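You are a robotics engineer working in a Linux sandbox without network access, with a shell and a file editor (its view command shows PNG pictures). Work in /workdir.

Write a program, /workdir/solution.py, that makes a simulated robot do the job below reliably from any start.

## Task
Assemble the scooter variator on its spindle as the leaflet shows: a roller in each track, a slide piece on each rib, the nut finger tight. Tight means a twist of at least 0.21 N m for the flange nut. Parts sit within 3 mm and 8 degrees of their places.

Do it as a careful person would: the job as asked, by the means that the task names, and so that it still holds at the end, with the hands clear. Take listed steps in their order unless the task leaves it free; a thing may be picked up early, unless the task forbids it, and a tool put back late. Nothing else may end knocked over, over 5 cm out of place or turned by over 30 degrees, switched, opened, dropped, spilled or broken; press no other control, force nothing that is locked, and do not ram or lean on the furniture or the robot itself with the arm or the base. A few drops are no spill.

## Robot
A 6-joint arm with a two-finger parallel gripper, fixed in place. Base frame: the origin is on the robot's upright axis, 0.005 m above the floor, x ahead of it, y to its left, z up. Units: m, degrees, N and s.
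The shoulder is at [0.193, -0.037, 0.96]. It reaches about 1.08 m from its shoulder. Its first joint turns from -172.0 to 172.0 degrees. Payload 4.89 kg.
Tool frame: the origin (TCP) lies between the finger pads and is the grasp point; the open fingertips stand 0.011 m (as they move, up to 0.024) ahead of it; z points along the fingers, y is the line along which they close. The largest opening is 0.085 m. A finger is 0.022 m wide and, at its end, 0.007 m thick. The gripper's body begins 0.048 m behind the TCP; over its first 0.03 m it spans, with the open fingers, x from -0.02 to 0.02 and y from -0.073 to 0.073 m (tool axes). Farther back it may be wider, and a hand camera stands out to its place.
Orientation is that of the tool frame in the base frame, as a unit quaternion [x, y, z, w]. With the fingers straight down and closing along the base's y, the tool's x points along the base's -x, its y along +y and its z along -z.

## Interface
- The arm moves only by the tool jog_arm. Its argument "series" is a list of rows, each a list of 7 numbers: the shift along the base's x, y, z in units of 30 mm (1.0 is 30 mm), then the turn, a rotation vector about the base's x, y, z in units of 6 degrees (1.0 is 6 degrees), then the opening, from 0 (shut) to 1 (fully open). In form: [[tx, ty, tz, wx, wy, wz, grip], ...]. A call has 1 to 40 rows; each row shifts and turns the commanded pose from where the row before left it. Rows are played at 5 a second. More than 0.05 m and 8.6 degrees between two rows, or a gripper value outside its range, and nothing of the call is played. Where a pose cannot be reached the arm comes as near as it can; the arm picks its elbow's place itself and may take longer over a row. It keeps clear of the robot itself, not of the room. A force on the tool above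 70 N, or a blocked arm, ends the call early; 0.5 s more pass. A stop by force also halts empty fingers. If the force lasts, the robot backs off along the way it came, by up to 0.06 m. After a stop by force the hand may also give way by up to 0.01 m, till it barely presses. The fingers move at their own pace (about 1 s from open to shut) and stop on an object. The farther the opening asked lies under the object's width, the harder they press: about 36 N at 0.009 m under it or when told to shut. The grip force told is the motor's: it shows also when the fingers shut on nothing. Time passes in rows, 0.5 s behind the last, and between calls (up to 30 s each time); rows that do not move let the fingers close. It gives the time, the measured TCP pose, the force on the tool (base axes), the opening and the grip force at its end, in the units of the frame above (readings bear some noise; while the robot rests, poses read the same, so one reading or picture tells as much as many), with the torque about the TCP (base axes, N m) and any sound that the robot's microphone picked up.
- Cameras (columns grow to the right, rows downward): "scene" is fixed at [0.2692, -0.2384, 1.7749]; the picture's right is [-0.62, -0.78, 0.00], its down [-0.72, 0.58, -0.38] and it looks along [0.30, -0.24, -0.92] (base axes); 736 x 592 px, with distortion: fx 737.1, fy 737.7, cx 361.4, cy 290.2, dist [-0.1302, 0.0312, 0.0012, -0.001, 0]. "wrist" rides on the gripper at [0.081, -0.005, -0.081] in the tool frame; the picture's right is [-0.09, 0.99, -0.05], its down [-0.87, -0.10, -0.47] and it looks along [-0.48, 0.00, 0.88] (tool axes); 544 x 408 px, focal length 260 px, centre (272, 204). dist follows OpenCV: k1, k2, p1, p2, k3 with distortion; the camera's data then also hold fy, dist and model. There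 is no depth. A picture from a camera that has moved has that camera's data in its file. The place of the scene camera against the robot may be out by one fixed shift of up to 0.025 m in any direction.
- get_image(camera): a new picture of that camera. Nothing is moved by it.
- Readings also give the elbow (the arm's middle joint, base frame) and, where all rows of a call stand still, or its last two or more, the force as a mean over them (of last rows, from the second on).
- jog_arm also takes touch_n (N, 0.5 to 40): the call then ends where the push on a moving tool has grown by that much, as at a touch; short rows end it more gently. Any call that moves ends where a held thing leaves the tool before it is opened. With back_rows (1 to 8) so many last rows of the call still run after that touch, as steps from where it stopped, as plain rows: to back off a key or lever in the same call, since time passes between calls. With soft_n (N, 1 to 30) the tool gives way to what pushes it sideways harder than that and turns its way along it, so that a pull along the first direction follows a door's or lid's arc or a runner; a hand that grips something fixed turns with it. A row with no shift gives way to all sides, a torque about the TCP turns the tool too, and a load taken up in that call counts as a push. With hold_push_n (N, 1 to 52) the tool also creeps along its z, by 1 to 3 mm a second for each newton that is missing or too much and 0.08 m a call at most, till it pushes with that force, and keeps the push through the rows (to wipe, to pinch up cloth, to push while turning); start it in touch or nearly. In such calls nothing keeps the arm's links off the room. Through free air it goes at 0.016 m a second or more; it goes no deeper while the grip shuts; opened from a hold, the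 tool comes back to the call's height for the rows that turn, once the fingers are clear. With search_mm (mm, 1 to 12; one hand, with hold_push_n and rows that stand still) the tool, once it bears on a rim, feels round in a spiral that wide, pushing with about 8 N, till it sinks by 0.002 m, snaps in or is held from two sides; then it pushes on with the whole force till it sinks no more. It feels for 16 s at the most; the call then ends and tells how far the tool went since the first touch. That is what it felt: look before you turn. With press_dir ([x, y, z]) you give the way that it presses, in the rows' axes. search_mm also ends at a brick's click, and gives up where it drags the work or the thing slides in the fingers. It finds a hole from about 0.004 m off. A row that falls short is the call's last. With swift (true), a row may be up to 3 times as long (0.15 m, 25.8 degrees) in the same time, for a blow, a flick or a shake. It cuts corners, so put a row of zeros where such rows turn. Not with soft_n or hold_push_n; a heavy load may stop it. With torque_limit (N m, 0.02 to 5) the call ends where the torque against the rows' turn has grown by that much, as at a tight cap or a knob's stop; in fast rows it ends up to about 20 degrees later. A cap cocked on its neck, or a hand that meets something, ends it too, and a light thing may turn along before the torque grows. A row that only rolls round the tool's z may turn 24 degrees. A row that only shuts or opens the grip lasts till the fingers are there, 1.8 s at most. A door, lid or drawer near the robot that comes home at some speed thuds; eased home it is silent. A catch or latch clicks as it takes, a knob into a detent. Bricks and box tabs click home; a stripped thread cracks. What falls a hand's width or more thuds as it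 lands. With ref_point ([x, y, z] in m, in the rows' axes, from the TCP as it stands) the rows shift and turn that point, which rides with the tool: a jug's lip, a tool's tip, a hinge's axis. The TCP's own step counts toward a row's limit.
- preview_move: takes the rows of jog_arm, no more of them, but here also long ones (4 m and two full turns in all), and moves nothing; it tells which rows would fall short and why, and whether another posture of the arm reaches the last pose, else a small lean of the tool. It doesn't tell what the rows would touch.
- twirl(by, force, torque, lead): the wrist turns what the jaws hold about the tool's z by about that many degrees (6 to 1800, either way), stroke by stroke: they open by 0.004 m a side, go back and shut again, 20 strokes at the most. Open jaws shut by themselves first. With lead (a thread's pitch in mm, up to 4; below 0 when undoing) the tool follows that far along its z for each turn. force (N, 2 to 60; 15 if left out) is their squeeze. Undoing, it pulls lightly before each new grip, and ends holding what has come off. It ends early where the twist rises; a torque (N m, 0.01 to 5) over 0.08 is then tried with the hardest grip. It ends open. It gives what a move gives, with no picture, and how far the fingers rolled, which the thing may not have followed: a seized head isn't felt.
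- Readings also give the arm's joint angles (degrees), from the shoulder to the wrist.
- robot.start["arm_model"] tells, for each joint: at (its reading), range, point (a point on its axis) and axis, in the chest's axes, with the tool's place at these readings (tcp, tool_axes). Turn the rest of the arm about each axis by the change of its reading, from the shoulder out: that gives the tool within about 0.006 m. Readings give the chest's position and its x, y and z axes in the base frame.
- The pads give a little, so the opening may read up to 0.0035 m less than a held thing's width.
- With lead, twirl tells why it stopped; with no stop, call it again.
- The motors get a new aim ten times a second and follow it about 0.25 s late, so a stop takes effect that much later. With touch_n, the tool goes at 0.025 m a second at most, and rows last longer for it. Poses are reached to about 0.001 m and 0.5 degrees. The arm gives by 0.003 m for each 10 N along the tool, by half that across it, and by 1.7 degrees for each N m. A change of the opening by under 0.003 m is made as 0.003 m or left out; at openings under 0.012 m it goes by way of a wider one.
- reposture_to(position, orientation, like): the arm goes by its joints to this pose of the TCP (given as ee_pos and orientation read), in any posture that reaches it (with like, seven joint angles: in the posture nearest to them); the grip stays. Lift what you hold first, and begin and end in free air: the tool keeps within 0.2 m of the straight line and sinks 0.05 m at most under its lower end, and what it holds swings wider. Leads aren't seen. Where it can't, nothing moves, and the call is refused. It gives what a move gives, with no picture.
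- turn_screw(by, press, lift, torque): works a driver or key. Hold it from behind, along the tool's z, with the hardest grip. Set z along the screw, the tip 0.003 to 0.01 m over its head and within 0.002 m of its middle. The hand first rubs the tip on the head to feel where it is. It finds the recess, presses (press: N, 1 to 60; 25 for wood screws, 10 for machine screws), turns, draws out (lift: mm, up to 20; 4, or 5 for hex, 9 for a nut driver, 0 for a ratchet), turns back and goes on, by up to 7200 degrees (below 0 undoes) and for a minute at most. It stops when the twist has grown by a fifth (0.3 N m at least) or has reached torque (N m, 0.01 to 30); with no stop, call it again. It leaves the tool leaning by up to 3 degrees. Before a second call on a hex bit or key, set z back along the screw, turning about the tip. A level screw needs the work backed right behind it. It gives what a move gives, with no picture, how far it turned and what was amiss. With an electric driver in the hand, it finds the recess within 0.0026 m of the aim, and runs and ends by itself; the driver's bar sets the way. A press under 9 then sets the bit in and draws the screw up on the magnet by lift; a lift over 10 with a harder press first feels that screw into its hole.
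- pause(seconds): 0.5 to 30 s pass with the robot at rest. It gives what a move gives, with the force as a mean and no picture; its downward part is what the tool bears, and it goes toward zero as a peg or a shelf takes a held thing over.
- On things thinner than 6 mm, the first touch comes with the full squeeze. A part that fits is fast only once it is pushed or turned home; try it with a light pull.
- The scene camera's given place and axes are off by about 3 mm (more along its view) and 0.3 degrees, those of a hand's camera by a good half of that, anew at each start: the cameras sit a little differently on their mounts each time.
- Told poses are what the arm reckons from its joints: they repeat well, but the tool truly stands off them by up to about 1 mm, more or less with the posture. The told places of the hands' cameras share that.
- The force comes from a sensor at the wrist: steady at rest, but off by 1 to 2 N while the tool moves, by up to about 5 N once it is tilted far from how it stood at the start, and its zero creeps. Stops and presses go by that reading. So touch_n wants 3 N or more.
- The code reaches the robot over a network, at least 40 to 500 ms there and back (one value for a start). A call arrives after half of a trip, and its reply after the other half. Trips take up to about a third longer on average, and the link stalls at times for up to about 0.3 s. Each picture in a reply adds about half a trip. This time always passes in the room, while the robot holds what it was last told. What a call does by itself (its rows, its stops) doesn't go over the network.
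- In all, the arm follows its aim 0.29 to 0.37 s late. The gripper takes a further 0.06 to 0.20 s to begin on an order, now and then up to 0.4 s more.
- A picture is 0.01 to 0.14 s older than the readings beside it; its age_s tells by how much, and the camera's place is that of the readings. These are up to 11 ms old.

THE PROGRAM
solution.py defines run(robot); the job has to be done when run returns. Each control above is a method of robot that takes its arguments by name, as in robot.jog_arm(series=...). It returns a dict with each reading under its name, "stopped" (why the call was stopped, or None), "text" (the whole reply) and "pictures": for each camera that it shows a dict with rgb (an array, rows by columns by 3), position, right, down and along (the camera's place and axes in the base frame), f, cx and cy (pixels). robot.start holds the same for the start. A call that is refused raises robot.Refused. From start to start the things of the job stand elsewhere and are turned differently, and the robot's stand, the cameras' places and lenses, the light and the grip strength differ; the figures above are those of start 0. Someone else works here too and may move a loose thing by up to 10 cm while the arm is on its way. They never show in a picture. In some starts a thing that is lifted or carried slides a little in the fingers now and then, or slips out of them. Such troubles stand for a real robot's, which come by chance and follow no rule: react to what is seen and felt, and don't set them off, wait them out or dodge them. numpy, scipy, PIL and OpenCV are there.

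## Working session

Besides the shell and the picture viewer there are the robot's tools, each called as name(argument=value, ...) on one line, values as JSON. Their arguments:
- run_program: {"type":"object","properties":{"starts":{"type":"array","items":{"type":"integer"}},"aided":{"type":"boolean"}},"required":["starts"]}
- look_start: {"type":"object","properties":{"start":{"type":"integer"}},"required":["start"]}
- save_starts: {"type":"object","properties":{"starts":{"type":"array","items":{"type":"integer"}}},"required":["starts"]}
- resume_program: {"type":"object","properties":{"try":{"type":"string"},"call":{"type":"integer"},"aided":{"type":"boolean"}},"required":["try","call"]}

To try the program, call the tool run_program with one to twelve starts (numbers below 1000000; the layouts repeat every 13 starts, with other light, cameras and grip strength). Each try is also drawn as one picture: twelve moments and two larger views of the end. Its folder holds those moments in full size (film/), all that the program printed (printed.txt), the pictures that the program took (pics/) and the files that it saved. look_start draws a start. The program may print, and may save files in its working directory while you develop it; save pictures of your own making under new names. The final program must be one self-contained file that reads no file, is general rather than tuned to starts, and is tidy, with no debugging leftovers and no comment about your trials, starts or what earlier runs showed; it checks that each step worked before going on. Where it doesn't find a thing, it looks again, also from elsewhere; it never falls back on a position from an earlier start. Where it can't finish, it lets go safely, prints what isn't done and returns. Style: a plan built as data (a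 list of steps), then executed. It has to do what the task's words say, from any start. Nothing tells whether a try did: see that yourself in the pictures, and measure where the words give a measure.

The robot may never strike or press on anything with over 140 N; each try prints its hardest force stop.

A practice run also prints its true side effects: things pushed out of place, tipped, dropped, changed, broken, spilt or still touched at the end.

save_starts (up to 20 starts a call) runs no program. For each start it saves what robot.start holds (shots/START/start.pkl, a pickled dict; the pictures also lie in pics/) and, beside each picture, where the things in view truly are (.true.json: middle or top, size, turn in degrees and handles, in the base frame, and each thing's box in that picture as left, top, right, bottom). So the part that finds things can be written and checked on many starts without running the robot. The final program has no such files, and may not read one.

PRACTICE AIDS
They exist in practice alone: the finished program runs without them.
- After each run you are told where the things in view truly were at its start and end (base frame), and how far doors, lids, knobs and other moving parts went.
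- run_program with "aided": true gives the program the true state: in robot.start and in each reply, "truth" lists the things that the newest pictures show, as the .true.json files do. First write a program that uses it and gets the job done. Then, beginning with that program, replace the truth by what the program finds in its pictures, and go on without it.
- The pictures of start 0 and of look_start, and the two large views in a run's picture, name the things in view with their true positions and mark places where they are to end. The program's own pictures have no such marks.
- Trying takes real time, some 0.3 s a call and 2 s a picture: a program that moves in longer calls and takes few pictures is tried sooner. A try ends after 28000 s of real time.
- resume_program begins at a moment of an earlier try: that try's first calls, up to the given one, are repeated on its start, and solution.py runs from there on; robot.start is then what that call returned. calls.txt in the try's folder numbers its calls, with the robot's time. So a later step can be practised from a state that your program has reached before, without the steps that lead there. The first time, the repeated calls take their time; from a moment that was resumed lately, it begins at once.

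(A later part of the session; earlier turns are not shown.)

```bash
cd /workdir && cat src/f_grips.py src/g_hand.py
```

```text
# ------------------------------------------------------------------ grips

# Tilts of the hand about the line along which it closes; the camera's side sinks at those below zero.
# Taken at one end of this range and set down at the other, a part tips onto its next face.
TILTS = (-35, -20, -10, 0, 10, 20, 33, 48)
SHIFTS = (0, -4, 4, -7, 7)
# How the fingers fit into a track: the hand's yaw, sideways lean and tilt against the track,
# and x and z of the pads' lower corners from the roller's middle.
WEDGED_PINCHES = ((9, 15, 46, 0, -1.7), (16, 12.5, 38, -2.5, -0.4), (14, 18, 38, -1.8, -2.3))


def slot_evidence(slider, views, screens):
    """How plainly the views show the dark slot where this pose has it: at +x and underneath.

    A face that is seen without it counts against the pose.
    """
    hx, _, hz = SLIDER_HALF
    faces = ((EX, [[hx, 0, z] for z in np.linspace(1.2 - hz, SLOT_TOP - 1.2, 6)]),
             (-UP, [[x, 0, -hz] for x in np.linspace(-1.5, hx - 1, 6)]))
    evidence = 0.0
    for normal, marks in faces:
        darkness, weight = 0.0, 0.15
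        for view in views:
            slot, *legs = (slider.pose.to_world((marks + EY * y) * slider.scale) for y in (0, -3.2, 3.2))
            facing = unit(view.camera.p - slot[0]) @ slider.pose.axes @ normal
            if facing > 0.3 and view.shows(slot).all() and not hidden(slot, view.camera.p, screens).any():
                light = np.minimum(*(view.colours(leg).mean(1) for leg in legs))
                darkness += facing ** 2 * (0.88 - min(1, np.mean(view.colours(slot).mean(1) / (light + 1))))
                weight += facing ** 2
        evidence += darkness / weight
    return evidence


def lies_right(part):
    """Whether the part lies on the face on which it is fitted."""
    upward = part.upmost() @ part.pose.axes[:, 2]
    if part.kind is ROLLER:
        return abs(upward) < 0.5
    return (abs(upward) if part.kind in (BUSH, WASHER) else upward) > 0.5


def squared(held):
    """A part in the tool frame, as the pads set it straight when they close on its flat sides."""
    if held.kind is ROLLER:
        outward = -EX * np.copysign(1, held.pose.p[0])
        return held.at(Pose(held.pose.p, np.c_[outward, -UP, np.cross(UP, outward)]))
    if held.kind is SLIDER:
        return held.turned(swing(held.pose.axes[:, 1], EY * np.sign(held.pose.axes[1, 1])))
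    return held


@dataclass
class Grip:
    cost: float
    axes: np.ndarray          # of the tool
    shift: float              # of the pads' middle from the part's, along the tool's x
    bite: float               # how far the fingertips go down over the part
    up: np.ndarray            # the direction in the part that is to be up when it is set down
    final: bool               # whether the part can be fitted from this grip
    give: float               # how much higher the fingers may stay if something is in their way
    tool: Pose = None
    opening: float = None     # on the way down
    out: np.ndarray = None    # the sideways shift before the part can be lifted


def washer_grips(washer):
    """So thin a part is pinched with both fingertips on the ground, best beside what it leans on."""
    whole = WASHER.bite + (washer.levelled().foot() - washer.foot()) / washer.scale
    return [Grip(abs(shift) + cost, downward(yaw), shift, bite, UP, True, 1.2)
            for yaw in range(0, 360, 5) for shift in (*SHIFTS, -9, 9)
            for bite, cost in ((whole, 0), (WASHER.bite, 12))]


def corner_grips(part):
    """The last resort in a tight place: the pads' corners pinch a small part, however it lies.

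    The lower corners reach into a hollow, the upper ones under the disc.
    """
    lower = itertools.product([1], (-35, 45), (4, 2, 0), (0, -2.5, 2.5))
    upper = itertools.product([-1], (-17, -12, 20), (2, 0, -1.5), (0, -2.5, 2.5, -4.5, 4.5))
    half, grips = np.ptp(part.solids()[-1].rims() @ part.upmost()) / 2, []
    for yaw, (corner, tilt, depth, aside) in itertools.product(range(0, 360, 10), [*lower, *upper]):
        axes = downward(yaw) @ turn(EY * tilt)
        x, _, z = (heading(yaw) * aside - UP * depth) @ axes
        grips.append(Grip(330 - 30 * corner - 10 * depth + 4 * abs(aside), axes,
                          x + corner * np.copysign(PAD_HALF, axes[2, 0]), (half + z) / part.scale, UP, False, 1.0))
    return [] if part.kind.large else grips


def wedged_grips(roller, pulley):
    """Grips for a roller that hangs on the walls of its track: the pads' corners pinch its top.

    The hand leans far outward to clear the hub, and a little away from the nearest rib.
    A grip costs the more, the more the roller tapers upward between the pads.
    """
    outward = bearing(roller.pose.p - pulley.pose.p)
    track = outward + wrap(pulley.pose.yaw + 30 - outward, 60)
    rib = np.sign(wrap(pulley.pose.yaw - track, 120))
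    between_pads, grips = np.mgrid[:9:0.5, -12:12:0.2, -8:0.1:0.5].reshape(3, -1).T, []
    for yaw, lean, tilt, x, z in WEDGED_PINCHES:
        axes = turn(UP * (track + yaw * rib)) @ turn(EX * lean * rib) @ downward(0) @ turn(EY * tilt)
        corner = Pose(roller.pose.p + axes @ [x, 0, z], axes)
        held, above = (between_pads[roller.solids()[-1].distance(corner.to_world(between_pads) + UP * by) < 0, 1]
                       for by in (0, 2))
        width = np.ptp(held)
        tool = corner @ Pose([PAD_HALF, held.min() + width / 2, -tip_reach(width)])
        grips.append(Grip(width - np.ptp(above), axes, 0, 0, -axes[:, 2], False, 0, tool, width + 3.5, np.zeros(3)))
    return grips


def grip_options(part):
    """Ways to hold a part: to fit it, to tip it onto another face, or just to move it."""
    def give(bite):
        return min(0.7 * (bite - 3), 7)

    kind, up, axis = part.kind, part.upmost(), part.pose.axes[:, 2]
    level, on_end, right = swing(UP, up), abs(up @ axis) > 0.5, lies_right(part)
    square = bearing(level.T @ (part.pose.axes[:, 0] if on_end else axis))
    options, rims = washer_grips(part) if kind is WASHER else [], part.solids()[-1].rims()
    for yaw, tilt in itertools.product(range(0, 360, 15), TILTS):
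        skew, crosswise = 0.0, False
        if kind is NUT and on_end:
            skew = abs(wrap(yaw - 90, 60))
        elif kind is SLIDER or not on_end:
            skew = abs(wrap(yaw, 90))
            crosswise = (abs(wrap(yaw, 180)) > 45) != (kind is ROLLER)
        plumb = downward(square + yaw)
        axes = level @ plumb @ turn(EY * tilt)
        cost, then_up = 0.5 * skew + 0.4 * abs(90 - angle_between(axes[:, 1], UP)), up
        if right:
            cost += 0.4 * abs(tilt)
            if not (skew or crosswise or kind is WASHER) and (kind is ROLLER or not tilt):
                options += [Grip(cost, axes, shift, kind.bite, up, True, give(kind.bite))
                            for shift in {kind.offset, -kind.offset}]
            cost += 30
        elif tilt in (TILTS[0], TILTS[-1]):
            sideways = swing(plumb[:, 1], axes[:, 1])
            axes = sideways @ plumb @ turn(EY * tilt)
            then_up = turn(axes[:, 1] * np.copysign(np.ptp(TILTS), tilt)) @ sideways @ UP
            upright = abs(then_up @ axis) if kind in (BUSH, WASHER) else then_up @ axis
            if not on_end and (upright < 0.7 or skew > 15):
                continue
            cost += skew
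        else:
            cost += 0.4 * abs(tilt) + 40 + 10 * crosswise
        bite = kind.bite if right and not (tilt or kind is ROLLER) else np.ptp(rims @ up) / 2 + 3.5
        options += [Grip(cost + 1.2 * abs(shift), axes, shift, bite, then_up, False, give(bite)) for shift in SHIFTS]
    return options + corner_grips(part)


def placed_grip(part, grip, gap, obstacles, out):
    """The grip with the tool's pose and opening, as deep as the obstacles allow, or None.

    The fingers have to be free to draw the part out by that shift, or past it to one side.
    """
    rims, axes = part.solids()[-1].rims(), grip.axes
    opening = np.ptp((rims if lies_right(part) else part.hull()) @ axes[:, 1]) + 2 * gap
    depth = grip.bite * part.scale - np.ptp(rims @ part.upmost()) / 2
    tool = Pose(rims.mean(0) + axes @ [grip.shift, 0, depth - tip_reach(np.ptp(rims @ axes[:, 1]))], axes)
    fingers = tool.to_world(np.vstack([finger_points(opening), swept_tips(opening, opening - 2 * gap)]))
    spare = 0.05 if part.kind is WASHER and grip.final else 0.9
    for lift in np.linspace(0, grip.give, 7):
        room = clearance(fingers + UP * lift, obstacles, 2)
        for by in (0, 25, -25, 45, -45) if room >= spare else ():
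            way = turn(UP * by) @ out / np.cos(np.radians(by))
            if all(clearance(fingers + UP * lift + way * t, obstacles, 2) >= spare for t in (0.5, 1)):
                return replace(grip, tool=tool.shifted(UP * lift), opening=opening, out=way,
                               final=grip.final and (part.kind is WASHER or not way.any()))
        if room + grip.give - lift < spare:
            break
    return None


# ------------------------------------------------------------------ looking, picking and carrying

HOVER = 45.0                  # how far the hand rises from a grip before it moves sideways
BERTH = 115.0                 # how far from the spindle the hand can turn freely


class Handler:
    """Moves the hand about the bench: looks at parts, picks them up and sets them down."""

    def __init__(self, arm, bench):
        self.arm, self.bench, self.links = arm, bench, arm.links
        self.held = None              # the part in the fingers, in the tool frame
        self.blocked = []             # tool poses at or under which the hand met something

    def shape(self, *openings):
        """Points on the hand and its load, in the tool frame."""
        return np.vstack([BODY_POINTS, *map(finger_points, openings), *([self.held.hull()] if self.held else [])])

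    def room(self, tool, points, obstacles, enough=10.0):
        """How far those points of the hand, and the wrist, would be from the obstacles."""
        wrist = clearance(self.links.wrist_points(tool), obstacles, enough + WRIST_RADIUS) - WRIST_RADIUS
        return clearance(tool.to_world(points), obstacles, wrist)

    def travel(self, goal, opening=None):
        """Goes to the goal from above, by the lowest way that clears everything."""
        arm, frame, obstacles = self.arm, self.bench.frame, self.bench.obstacles()
        start, points = arm.aim, self.shape(arm.opening, arm.opening if opening is None else opening)

        def raised(pose, height):
            lowest = pose.to_world(points)[:, 2].min() - frame.p[2]
            return self.links.nearest(pose.shifted(UP * max(0, height - lowest)))

        def approach():
            """A load is turned beside the variator, and taken round it if it is not to go over it."""
            near = next((p for p in np.linspace(start.p, goal.p, 30) if apart(p, frame.p) < BERTH), goal.p)
            first = bearing(near - frame.p)
            sweep, radius = wrap(bearing(goal.p - frame.p) - first), apart(goal.p, frame.p)
            arc = np.linspace([first, max(apart(near, frame.p), BERTH)], [first + sweep, radius],
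                              2 + int(abs(sweep) / 25))
            return [Pose([*frame.p[:2], start.p[2]] + heading(angle) * out, goal.axes)
                    for angle, out in (arc[:-1] if radius > BASE_HALF else arc[:1])]

        def ways():
            heights = (45, 65, 78, 90, 115, 140)
            away = start.shifted(heading(bearing(start.p - frame.p)) * max(0, BERTH - apart(start.p, frame.p)))
            for height in heights if self.held else ():
                near = approach()
                yield ([raised(pose, 45) for pose in (start, away, near[0])]
                       + [raised(pose, height) for pose in (*near, goal)])
            for height in heights:
                yield [raised(start, height), raised(goal, height)]
            front = frame.to_world([60, -110, 0])
            for height in (55, 115, 160):
                yield [raised(pose, height) for pose in (start, Pose(front, start.axes), Pose(front, goal.axes), goal)]

        rated = []
        for way in ways():
            poses = [pose for a, b in zip(way, way[1:]) for pose in arm.way(a, b, 10)[1:]]
            rated.append((sum((10 - self.room(pose, points, obstacles)) ** 3 for pose in poses), way))
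            if rated[-1][0] < 40:
                break
        way = min(rated, key=lambda pair: pair[0])[1]
        if min(r for r, _ in rated) > 200: print("tight way", [round(r) for r, _ in rated])  #DBG
        if arm.move(*way, goal, opening=opening, pace=25 if self.held else 40):
            if self.held:
                self.check_load()
            print("travel stopped", arm.reading["text"][-300:])  #DBG
            self.blocked.append(goal)
            arm.back_off()
            raise Retry("the arm was stopped on its way")

    def viewpoint(self, part, yaw, slant):
        """A free pose from which the camera sees the part toward yaw, slant off the vertical, or None."""
        centre, points, obstacles = part.centre(), self.shape(FULL_OPENING), self.bench.obstacles()
        axes = self.links.nearest(Pose(centre + UP * 60, downward(yaw))).axes
        top = part.hull()[:, 2].max() - centre[2]
        rings = [centre + UP * z + COMPASS * part.kind.radius for z in (top, 0)]
        heights = max(top + 118, 3.6 * part.kind.radius) + np.arange(0, 100, 15)
        for height, back in itertools.product(heights, (0, 25, 50)):
            eye = centre + UP * height + axes[:, 0] * (height * np.tan(np.radians(slant)) + back)
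            tool = self.links.nearest(Pose(eye - axes @ self.arm.mount.p, axes))
            eye = tool.to_world(self.arm.mount.p)
            if (self.room(tool, points, obstacles) >= 9.9 and not self.was_blocked(tool)
                    and any(hidden(ring, eye, self.bench.solids(part)).mean() < 0.45 for ring in rings)):
                return tool
        return None

    def look_at(self, part, yaw, slants=(0, 36)):
        views = []
        for slant in slants:
            tool = self.viewpoint(part, yaw, slant)
            if tool is not None:
                self.travel(tool, FULL_OPENING)
                views.append(self.arm.look())
        return views

    def look_closely(self, part, yaw, slants=(0, 36)):
        """Views of a part that lie far enough apart to tell its height."""
        views = self.look_at(part, yaw, slants)
        outward = bearing(part.centre() - self.links.shoulder)
        for other in outward + np.array([0, 50, -50, 90, -90, 130, -130]):
            if any(apart(a.camera.p, b.camera.p) > 55 for a, b in itertools.combinations(views, 2)):
                break
            views += self.look_at(part, other, (36,))
        if not views:
            self.bench.doubt(part)
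            raise Retry(f"the {part.kind.name} cannot be seen from anywhere")
        return views

    def inspect(self, part):
        """Measures a loose part anew from close by, and returns it."""
        grip = self.choose_grip(part)
        yaw = lean_and_yaw(grip.tool.axes)[1] if grip else bearing(part.centre() - self.links.shoulder)
        views, screens = self.look_closely(part, yaw), self.bench.solids(part)
        found = best_fit([part], views, 5, screens, **LOOSE)
        if found.quality < 0.75:
            found = max(found, self.bench.recognise(part.kind, part.centre(), views, 12, part),
                        key=lambda guess: guess.quality)
        print("inspect", part.kind.name, [v.index for v in views], "q %.2f" % found.quality, "moved", found.centre() - part.centre(), "foot %.1f" % (found.foot() - self.bench.frame.p[2]), "lean %.1f" % angle_between(found.upmost(), UP), "tilt %.0f" % found.pose.tilt)  #DBG
        _mark("inspect", found, views)  #DBG
        if part.kind is SLIDER and found.quality > GLIMPSED:
            found = self.find_slot(found, part.pose, views, screens)
        gone = views[-1].shows(found.centre())[0] and rate(found, views[-1:], screens) < 0.15
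        if found.quality < GLIMPSED or gone or taken(found.centre(), self.bench.mounted(part.kind)):
            self.bench.doubt(part)
            raise Retry(f"the {part.kind.name} is not where it was seen")
        if part.kind is WASHER and lies_right(found):
            found.pose = self.bench.bedded(found).pose
        elif part.kind.large or not self.bench.uneven(found.centre()):
            level = fit(found.levelled(), views, screens, shift=(1, 1, 1), spans=(1.5, 1, 1))
            if level.quality > found.quality - 0.07:
                found = level
            else: print("  not level", "%.2f" % level.quality)  #DBG
        part.pose, part.quality = found.pose, found.quality
        return part

    def find_slot(self, slider, before, views, screens):
        """Turns a slide piece's pose to where its slot is seen, looking from more sides if need be.

        Lying on its side it shows no slot; then it counts as turned the way it was before.
        """
        flat = [axis * sign for axis in slider.pose.axes.T[[0, 2]] for sign in (1, -1) if abs(axis[2]) < 0.7]
        sides = sorted((bearing(-face) for face in flat),
                       key=lambda yaw: -abs(wrap(yaw - lean_and_yaw(self.arm.aim.axes)[1])))
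        while True:
            turned = [slider.at(slider.pose @ Pose([0, 0, 0], turn(axis * 180))) for axis in (0 * EX, EX, EY, UP)]
            evidence = np.array([0.005 * np.sum(guess.pose.axes * before.axes) for guess in turned])
            if len(flat) < 4:
                evidence += [slot_evidence(guess, views, screens) for guess in turned]
            print("  slot", evidence, [v.index for v in views])  #DBG
            second, best = np.sort(evidence)[-2:]
            if best - second > 0.09 or len(sides) in (0, 4):
                return fit(turned[evidence.argmax()], views, screens, **LOOSE)
            views += self.look_at(slider, sides.pop(0), (42,))
            slider = fit(slider, views, screens, **LOOSE)

    def choose_grip(self, part, seats=None, expected=()):
        """The best grip that the arm reaches with the hand clear; final only if a seat can be reached with it."""
        obstacles, out = [*self.bench.obstacles(part), *expected], self.bench.way_out(part)
        near = [solid for solid in obstacles if solid.distance(part.centre()) < 130]
        second_best = None
        for option in sorted(grip_options(part),
                             key=lambda g: g.cost + 0.03 * abs(self.links.roll(Pose(part.pose.p, g.axes)))):
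            if second_best and not option.final:
                break
            if not self.links.reaches(Pose(part.centre() - option.axes[:, 2] * 22 + UP * HOVER, option.axes)):
                continue
            grip = next(filter(None, (placed_grip(part, option, gap, near, out) for gap in (4.0, 2.5, 1.3))), None)
            if grip and self.allows(grip.tool, obstacles):
                if not grip.final or seats is None or self.aims(part.at(grip.tool.inverse() @ part.pose), seats):
                    return grip
                second_best = second_best or replace(grip, final=False)
        return second_best

    def allows(self, tool, obstacles):
        """Whether the arm can come down to the pose, with the wrist not leaning out beside the work."""
        frame, above = self.bench.frame, tool.shifted(UP * HOVER)
        known = frame.to_local(np.vstack([*self.bench.footprints, tool.p]))[:, 0]
        wrist = frame.to_local(self.links.wrist_joints(tool)[0])[0]
        return (known.min() - 20 < wrist < known.max() + 20 and self.links.reaches(tool) and self.links.reaches(above)
                and self.room(tool, BODY_POINTS, obstacles) > 6 and not self.was_blocked(above))

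    def was_blocked(self, tool):
        return any(np.linalg.norm(tool.p - other.p) < 3 and np.linalg.norm(rotvec_of(tool.axes @ other.axes.T)) < 20
                   for other in self.blocked)

    def aims(self, held, seats):
        """The seats that the arm can bring a held part to, the nearest and most comfortable first."""
        tools = [(seat @ squared(held).pose.inverse(), seat) for seat in seats]
        tools.sort(key=lambda pair: apart(pair[1].p, self.arm.aim.p) + 0.2 * abs(self.links.roll(pair[0])))
        return [seat for tool, seat in tools
                if tool.axes[2, 2] < -0.9 and self.links.reaches(tool.shifted(UP * HOVER))]

    def reach_for(self, part, grip):
        """Lowers the open fingers to the grip's height; returns the way left."""
        arm, tool, opening = self.arm, grip.tool.shifted(grip.out), grip.opening
        lowest = tool.to_world(finger_points(opening))[:, 2].min()
        self.travel(tool.shifted(UP * HOVER), opening)
        arm.grip(opening)
        arm.settle(tool.shifted(UP * (part.solids()[-1].rims()[:, 2].max() - lowest + 4)), 0.5)
        if part.kind is WASHER and grip.final:
            left = arm.lower(tool.p[2] - 5, force=3, pace=1) - 5
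            part.pose = part.pose.shifted(UP * np.clip(left, -1, 1))
        else:
            left = arm.lower(tool.p[2])
            if arm.reading["stopped"]:
                arm.rise(0.3)
        return left

    def draw_out(self, part, out):
        """Feels its way under the disc as far as the fingers go, shuts them and comes back with the part."""
        arm, outside = self.arm, self.arm.aim
        arm.move(outside.shifted(-out - 7 * unit(out)), pace=1, touch_n=3)
        inside = arm.aim.shifted(0.5 * unit(out))
        print("  went in", outside.p - inside.p, out, arm.reading["stopped"])  #DBG
        arm.move(inside.shifted(-UP), pace=1, touch_n=3)
        arm.grip(0)
        arm.move(inside, outside, pace=1, touch_n=15)
        part.pose = part.pose.shifted(arm.aim.p - inside.p + UP)

    def pick(self, part, grip):
        """Takes the part with that grip, and sees how it sits in the fingers."""
        arm = self.arm
        print("pick", part.kind.name, "final", grip.final, "lean", lean_and_yaw(grip.tool.axes)[0].round(), "roll %.0f" % self.links.roll(grip.tool), "open %.1f" % grip.opening, "tips %.1f" % (grip.tool.to_world(finger_points(grip.opening))[:, 2].min() - self.bench.frame.p[2]), "OUT" * int(grip.out.any()))  #DBG
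        width = np.ptp(part.solids()[-1].rims() @ grip.tool.axes[:, 1])
        left = self.reach_for(part, grip)
        if left > 2.2:
            self.blocked.append(grip.tool.shifted(UP * HOVER))
            arm.rise(HOVER)
            raise Retry("the fingers met something on the way down")
        if grip.out.any():
            self.draw_out(part, grip.out)
        else:
            # A hard squeeze would flip the thin washer out from under the pads.
            arm.grip(max(width - 4.5, 0) if part.kind is WASHER else 0)
        if not arm.holds or abs(arm.opening - width) > (4 if grip.final else 8):
            print("  width %.1f for %.1f, left %.1f" % (arm.opening, width, left))  #DBG
            self.release(grip.opening)
            self.bench.doubt(part)
            raise Retry("the fingers did not close on the part as planned")
        self.bench.loose.remove(part)
        view = arm.look()
        guess = part.at(part.pose.shifted(-view.tool.axes[:, 1] * view.tool.to_local(part.centre())[1]))
        frame = downward(lean_and_yaw(view.tool.axes)[1])
        seen = fit(guess, [view], self.bench.solids(), (2, 0.3, 0.05), (0.01, 0.01, 3), frame=frame)
        self.held = part.at(view.tool.inverse() @ seen.pose)
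        if grip.final:
            self.held = squared(self.held)
        print("  left %.1f width %.1f" % (left, arm.opening), "view", view.index, "q %.2f" % seen.quality, "before", view.tool.to_local(part.centre()), "after", self.held.centre(), "dyaw %.1f" % wrap(seen.pose.yaw - part.pose.yaw))  #DBG
        _mark("pick", seen, [view])  #DBG
        arm.rise(HOVER)
        self.check_load()

    def check_load(self):
        if not self.arm.holds:
            print("LOST", self.arm.reading["stopped"], self.arm.reading["clock"], self.bench.frame.to_local(self.arm.pose.p))  #DBG
            self.release(self.arm.opening + 3.5, 10)      # the fingers may have shut on the spindle instead
            raise Retry("the part slipped out of the fingers")

    def check_hold(self):
        """Looks whether the held part has slid in the fingers, and notes where it is; returns the view."""
        self.check_load()
        view = self.arm.look()
        before = self.held.at(view.tool @ self.held.pose)
        now = max((fit(before.at(before.pose.shifted(-UP * sunk)), [view], frame=view.tool.axes,
                       shift=(0.7, 0.2, 2), twist=(0.01, 3, 2)) for sunk in (0, 2.5, 5)),
                  key=lambda part: part.quality)
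        moved = np.median(np.linalg.norm(view.project(now.hull()) - view.project(before.hull()), axis=1))
        slid = moved > 1.5 and now.quality > max(rate(before, [view]) + 0.08, GLIMPSED)
        print("  in hand", view.index, view.tool.to_local(now.centre()) - self.held.centre(), rotvec_of(now.pose.axes @ before.pose.axes.T) @ view.tool.axes, "q %.2f %.2f" % (rate(before, [view]), now.quality), "px %.1f open %.1f" % (moved, self.arm.opening), "SLID" if slid else "")  #DBG
        _mark("hold", now, [view])  #DBG
        if slid:
            self.held = now.at(view.tool.inverse() @ now.pose)
        return view

    def release(self, opening=None, rise=HOVER):
        self.arm.grip(opening or self.arm.opening + 7)
        self.held = None
        self.arm.rise(rise)

    def parking(self, level):
        """Places for the held part, lying like that, with the tool's pose for each; the best first."""
        bench, fingers = self.bench, finger_points(self.arm.opening + 8)
        for spot, spin in itertools.product(bench.free_spots(level)[:200], sorted(range(-180, 180, 30), key=abs)):
            part = level.turned(turn(UP * spin)).resting(spot)
            tool = part.pose @ self.held.pose.inverse()
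            tool = tool.shifted(UP * max(-0.7, spot[2] + 0.6 - tool.to_world(fingers)[:, 2].min()))
            if (self.links.slack(Pose(spot + UP * 90, downward(0))) > 35 and abs(self.links.roll(tool)) < 150
                    and self.allows(tool, bench.obstacles())
                    and clearance(tool.to_world(fingers), bench.solids() + bench.walls) > 5):
                yield part.levelled().resting(spot), tool

    def set_down(self, up=None):
        """Puts the held part down where it is easy to take, with up (in the tool frame) upward."""
        arm = self.arm
        now = self.held.at(arm.pose @ self.held.pose)
        level = now.levelled() if up is None else now.turned(swing(arm.pose.axes @ up, UP))
        for part, tool in self.parking(level):
            grip = self.choose_grip(part)
            if grip and (grip.final or grip.up[2] < 0.5):
                self.travel(tool.shifted(UP * HOVER))
                self.check_load()
                arm.move(tool.shifted(UP * 10), pace=12)
                arm.lower(tool.p[2], pace=2)
                left = arm.pose.p[2] - tool.p[2]  #DBG
                print("  set down", self.bench.frame.to_local(part.centre()), "left %.1f" % left, "lean", lean_and_yaw(tool.axes)[0].round(), "drop %.1f" % (self.held.at(arm.pose @ self.held.pose).foot() - part.foot()))  #DBG
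                self.release()
                part.quality = 1.0
                self.bench.loose.append(part)
                return part
        raise Failed("there is no free spot for the " + level.kind.name)
```

```bash
cd /workdir && cat src/d_arm.py; sed -n 280,310p src/h_job.py; cat dev/tail_wedge.py dev/wl.sh dev/tail_exp.py
```

```text
# ------------------------------------------------------------------ the arm

ROW_SHIFT, ROW_TURN = 30.0, 6.0       # the units of a row
LONGEST_SHIFT, LONGEST_TURN = 48.0, 8.5
MAX_ROWS, MAX_ROLL = 40, 168.0


class Links:
    """What the arm can reach, from the joint model given at the start."""

    def __init__(self, start):
        model = start["arm_model"]
        point, axis = np.array(model["point"]) * 1000, np.array(model["axis"])
        self.shoulder = point[0] + np.array(start["chest position"]) * 1000
        self.length = sum(np.linalg.norm(np.cross(point[b] - point[a], axis[1])) for a, b in ((1, 3), (3, 4)))
        self.aside = (point[6] - point[0]) @ axis[1]
        self.wrist = abs((point[6] - point[5]) @ axis[5])
        self.hand = (np.array(model["tcp"]) * 1000 - point[5]) @ axis[6]

    def facing(self, tool):
        """The first joint's angle."""
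        centre = tool.p - self.hand * tool.axes[:, 2] - self.shoulder
        return bearing(centre) - np.degrees(np.arcsin(min(1, self.aside / np.hypot(*centre[:2]))))

    def roll(self, tool):
        """How far the last joint stands from the middle of its range."""
        return wrap(lean_and_yaw(tool.axes)[1] - self.facing(tool))

    def wrist_joints(self, tool):
        """The centres of the three wrist joints, from the hand to the forearm."""
        z, side = tool.axes[:, 2], heading(self.facing(tool) + 90)
        return tool.p - np.cumsum([self.hand * z, self.wrist * unit(np.cross(z, side)), self.aside * side], 0)

    def wrist_points(self, tool):
        """Points along the axes of the wrist's housings."""
        joints = self.wrist_joints(tool)
        ways = unit(np.diff(joints, axis=0, prepend=[tool.p]))
        return np.vstack([joints + 18 * ways, joints - 45 * ways])

    def slack(self, tool):
        """How much farther the arm could stretch."""
        return self.length - np.linalg.norm(self.wrist_joints(tool)[-1] - self.shoulder)

    def reaches(self, tool):
        return self.slack(tool) > 8 and abs(self.roll(tool)) < MAX_ROLL

    def nearest(self, tool):
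        """The pose, drawn toward the robot and turned until it is within reach."""
        while self.slack(tool) < 10 and apart(tool.p, self.shoulder) > 300:
            tool = tool.shifted(3 * heading(bearing(self.shoulder - tool.p)))
        roll = self.roll(tool)
        return Pose(tool.p, tool.axes @ turn(UP * (roll - np.clip(roll, -MAX_ROLL, MAX_ROLL))))


def in_rows(a, b):
    """The poses after a up to b, as few as the longest row allows."""
    shift, twist = b.p - a.p, rotvec_of(b.axes @ a.axes.T)
    count = 1 + int(max(np.linalg.norm(shift) / LONGEST_SHIFT, np.linalg.norm(twist) / LONGEST_TURN))
    return [Pose(a.p + shift * t, turn(twist * t) @ a.axes) for t in np.arange(1, count) / count] + [b]


class Arm:
    """The arm with its gripper and its hand camera."""

    def __init__(self, robot):
        self.robot, self.links = robot, Links(robot.start)
        self.reading = robot.start
        self.home = self.aim = self.pose
        self.asked_opening, self.trail, self.slipped = FULL_OPENING, [], False
        self.told_mount = self.pose.inverse() @ camera_pose(robot.start["pictures"]["wrist"])
        self.mount = self.told_mount.shifted(0)

    @property
    def pose(self):
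        return Pose(np.array(self.reading["ee_pos"]) * 1000,
                    Rotation.from_quat(self.reading["orientation"]).as_matrix())

    @property
    def opening(self):
        return float(np.clip(self.reading["opening"] * 1000, 0, FULL_OPENING))

    @property
    def holds(self):
        """Whether what the fingers took still keeps them from closing as far as they were asked to."""
        return self.opening > self.asked_opening + 1.8 and not self.slipped

    def call(self, control, aim=None, **arguments):
        """Runs one of the robot's controls; returns why it stopped early, if it did.

        The arm lands with some scatter round the commanded pose, so each reading corrects
        what is known of that pose only in part.
        """
        self.reading = getattr(self.robot, control)(**arguments)
        self.aim = self.pose
        self.slipped |= "left the tool" in (self.reading["stopped"] or "")
        if aim is not None and not self.reading["stopped"]:
            shift, twist = self.aim.p - aim.p, rotvec_of(self.aim.axes @ aim.axes.T)
            if np.linalg.norm(shift) < 1.5 and np.linalg.norm(twist) < 1:
                self.aim = Pose(aim.p + 0.3 * shift, turn(0.3 * twist) @ aim.axes)
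        return self.reading["stopped"]

    def _row(self, shift=(0, 0, 0), rotvec=(0, 0, 0)):
        return [*(float(s / ROW_SHIFT) for s in shift), *(float(r / ROW_TURN) for r in rotvec),
                float(np.clip(self.asked_opening / FULL_OPENING, 0, 1))]

    def way(self, start, goal, pace):
        """Poses a row apart along a straight line, with the hand turning the way that its last joint allows."""
        (lean, yaw), (end_lean, _) = lean_and_yaw(start.axes), lean_and_yaw(goal.axes)
        links = self.links
        spin = wrap(links.facing(goal) - links.facing(start)) + links.roll(goal) - links.roll(start)
        count = 1 + int(max(np.linalg.norm(goal.p - start.p) / pace,
                            (abs(spin) + np.linalg.norm(end_lean - lean)) / min(pace, 8.4)))
        poses = [Pose(start.p + (goal.p - start.p) * t,
                      turn(lean + (end_lean - lean) * t) @ downward(yaw + spin * t))
                 for t in np.linspace(0, 1, count + 1)]
        poses[1:-1] = [pose if links.slack(pose) > 4 else links.nearest(pose) for pose in poses[1:-1]]
        return poses[:1] + [pose for a, b in zip(poses, poses[1:]) for pose in in_rows(a, b)]

    def move(self, *goals, opening=None, pace=40.0, rest=0, **limits):
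        """Moves through the goals at pace millimetres or degrees a row; returns why it stopped early."""
        if opening is not None:
            self.asked_opening = opening
        poses = [self.aim]
        for goal in goals:
            poses += self.way(poses[-1], goal, pace)[1:]
        poses += poses[-1:] * rest
        self.trail = poses
        for first in range(0, len(poses) - 1, MAX_ROWS):
            leg = poses[first:first + MAX_ROWS + 1]
            rows = [self._row(b.p - a.p, rotvec_of(b.axes @ a.axes.T)) for a, b in zip(leg, leg[1:])]
            stopped = self.call("jog_arm", leg[-1], series=rows, **limits)
            if stopped:
                return stopped
        return None

    def back_off(self):
        """Goes back a few rows along the way it came."""
        here = np.argmin([np.linalg.norm(pose.p - self.aim.p) + 100 * np.linalg.norm(pose.axes - self.aim.axes)
                          for pose in self.trail])
        self.move(*self.trail[max(here - 4, 0):max(here, 1)][::-1], pace=15)

    def lower(self, height, force=4.0, pace=2.5):
        """Sinks to that height, or until the hand or its load touches; returns the way left."""
        self.move(self.aim.shifted(UP * (height - self.aim.p[2])), pace=pace, touch_n=force)
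        return float(self.pose.p[2] - height)

    def rise(self, by, pace=12.0):
        straight = self.aim.shifted(UP * min(by, 20))
        return self.move(straight, self.links.nearest(self.aim.shifted(UP * by)), pace=pace)

    def settle(self, goal, within):
        """Comes down to the goal, anew until the TCP stands within so much of it along the tool's x and y."""
        self.move(goal, pace=6)
        for attempt in range(10):
            if np.all(abs(goal.to_local(self.pose.p)[:2]) < np.add(within, 0.015 * attempt)):
                break
            self.move(goal.shifted(UP * 2), goal, pace=3)
        _SETTLE.append(attempt)  #DBG

    def grip(self, opening):
        self.move(opening=opening, rest=2)
        self.slipped = False

    def twirl(self, torque, pitch):
        """Screws in what the fingers hold, for some strokes; returns why it stopped. It ends open."""
        stopped = self.call("twirl", by=1800, torque=torque, lead=pitch)
        self.asked_opening = self.opening
        return stopped

    def look(self):
        picture = self.robot.get_image(camera="wrist")["pictures"]["wrist"]
        seen_from = camera_pose(picture) @ self.told_mount.inverse()
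        tool = Pose(0.7 * self.pose.p + 0.3 * seen_from.p, seen_from.axes)
        return View(picture, tool, self.mount, self.opening)
        self.follow_stack([view], hand.held.at(view.tool @ hand.held.pose).solids(),
                          span=12 if hand.held.kind is SLIDER else 0)
        seat = nearest_seat(seats(), seat)
        if angle_between(self.tool_at(seat).axes[:, 2], -UP) > 16:
            raise Retry("the part has turned in the fingers")
        return seat

    def tool_at(self, seat):
        """The tool's pose when the held part is in the seat."""
        return seat @ squared(self.hand.held).pose.inverse()

    def over_spindle(self, seats):
        """Holds the part just over the spindle's end; returns its seat."""
        top = self.spindle.to_world(UP * SPINDLE_TOP * self.bench.scale)
        way = top[2] - self.hand.held.at(seats()[0]).foot()
        seat = self.hover(seats, way + 12)
        self.arm.settle(self.tool_at(seat).shifted([*(top - seat.p)[:2], way + 3]), 0.3)
        print("  over", self.arm.pose.p - self.tool_at(seat).p, "roll %.0f" % self.arm.links.roll(self.arm.pose), "lean", lean_and_yaw(self.tool_at(seat).axes)[0])  #DBG
        return seat

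    def bear_down(self, seat, force=4.0):
        """Lowers the held part until it bears; returns how far it still is from the seat."""
        self.hand.check_load()
        left = self.arm.lower(self.tool_at(seat).p[2] - 4, force) - 4
        self.hand.check_load()
        print("  bears, left %.2f" % left, (self.arm.pose.p - self.tool_at(seat).p) @ seat.axes, (self.arm.reading["stopped"] or "")[:30])  #DBG
        return left

    def slide_on(self, seats):
        """Threads the held part onto the spindle, feeling round wherever it catches on a rim."""
        arm, seat = self.arm, self.over_spindle(seats)
_bear = Job.bear_down; _DROPPED = Counter(); _RNG = []
def _dropping(self, seat, force=4.0):
    arm = self.arm; n = len(self.bench.fitted)
    if not _RNG: _RNG.append(np.random.default_rng(int(self.bench.scale * 1e6)))
    rng = _RNG[0]
    if self.hand.held.kind is ROLLER and _DROPPED[n] < 1:
        _DROPPED[n] += 1
        out = seat.axes @ [rng.uniform(-2, 8), rng.uniform(2, 6), rng.uniform(1.5, 5) * rng.choice([-1, 1])]
        arm.move(arm.aim.shifted(UP * out[2]), arm.aim.shifted(out))
        print('DROP', n - 1, out @ seat.axes, len(VIEWS))
        asked = arm.asked_opening; arm.grip(arm.opening + 8); arm.grip(asked); self.hand.check_load()
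    return _bear(self, seat, force)
Job.bear_down = _dropping
_do = Job.do; Job.do = lambda self, step: None if any(step is s for s in PLAN[11:-1]) else _do(self, step)
ATTEMPTS = 7
_QUIET = True
#!/bin/bash
for d in /workdir/runs/$1_start*; do echo == $d; grep -A2000 -m1 DROP $d/log.txt | grep -E "DROP|wedged|^pick.*False|width.*for|set down|trying|Error|tight|^Stopped" | grep -v "slipped\|did not close" | sed 's/roller . into a track: the//; s/; trying again//; s/pick roller final False.*roll/ roll/; s/ before.*//; s/set down.*/SET/; s/DROP \(.\).*/\nDROP \1/' | cut -c1-100 | tr -s ' ' | tr '\n' '|' | sed 's/||/\n/g; s/| wedged/\n   wedged/g'; echo; done
def _see(job, tag):
    """All six tracks: how each roller lies, in its track's frame."""
    b = job.bench; pulley, = b.mounted(PULLEY)
    views = job.hand.look_closely(pulley, job.arm.links.facing(job.arm.aim), (25, 0))
    job.follow_stack(views, span=30)
    out = []
    for seat in job.roller_seats():
        part = Part(ROLLER, seat, b.scale)
        guesses = [part] + [part.at(part.pose.shifted(UP * 2)).turned(turn(by)) for by in [part.pose.axes[:, 0] * by for by in (-90, -50, -35, 35, 50)] + [UP * 90]]
        seen = best_fit(guesses, views, 3, b.stack(), keep=5, **LOOSE)
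        fr = Pose(pulley.pose.p, turn(UP * seat.yaw)); a = seen.pose.axes[:, 2] @ fr.axes; a = a * np.sign(a[2])
        out.append(seen)
        if abs(a[1]) < 0.97 and seen.quality > 0.3: _b.print(tag, views[0].index, 'track %.0f' % seat.yaw, 'q %.2f' % seen.quality, fr.to_local(seen.pose.p), a)
    _mark(tag, pulley, views)
    return out

def _true(job, r):
    t = min((x for x in job.arm.reading['truth'] if x['name'] == 'green roller'), key=lambda x: np.linalg.norm(np.array(x['centre']) * 1000 - r.pose.p))
    return t['centre'], t['yaw'], t['tilt']
def _run(robot):
    job, views = _resume(robot); arm, hand = job.arm, job.hand; pulley, = job.bench.mounted(PULLEY)
    bad = [r for r in _see(job, 'look') if r.quality > 0.5 and 0.25 < abs(r.pose.axes[2, 2]) < 0.94]
    for r, k in zip(bad, (0, 2)):
        r.pose.p[2] = pulley.pose.p[2] + 20.6
        g = wedged_grips(r, pulley)[k]
        if not hand.allows(g.tool, job.bench.obstacles()): _b.print('no'); continue
        _b.print('left %.1f' % hand.reach_for(r, g), g.tool.to_local(arm.pose.p))
        for o in g.opening - np.arange(0, 13, 3.1):
            arm.grip(o); v = arm.look(); _mark('p', r, [v])
            _b.print(v.index, '%.1f %.1f' % (o, arm.opening), g.tool.to_local(arm.pose.p), arm.reading['ft_force'], _true(job, r))
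        arm.rise(6); _b.print('up %.1f' % arm.opening); arm.rise(-5); hand.release(g.opening)
```

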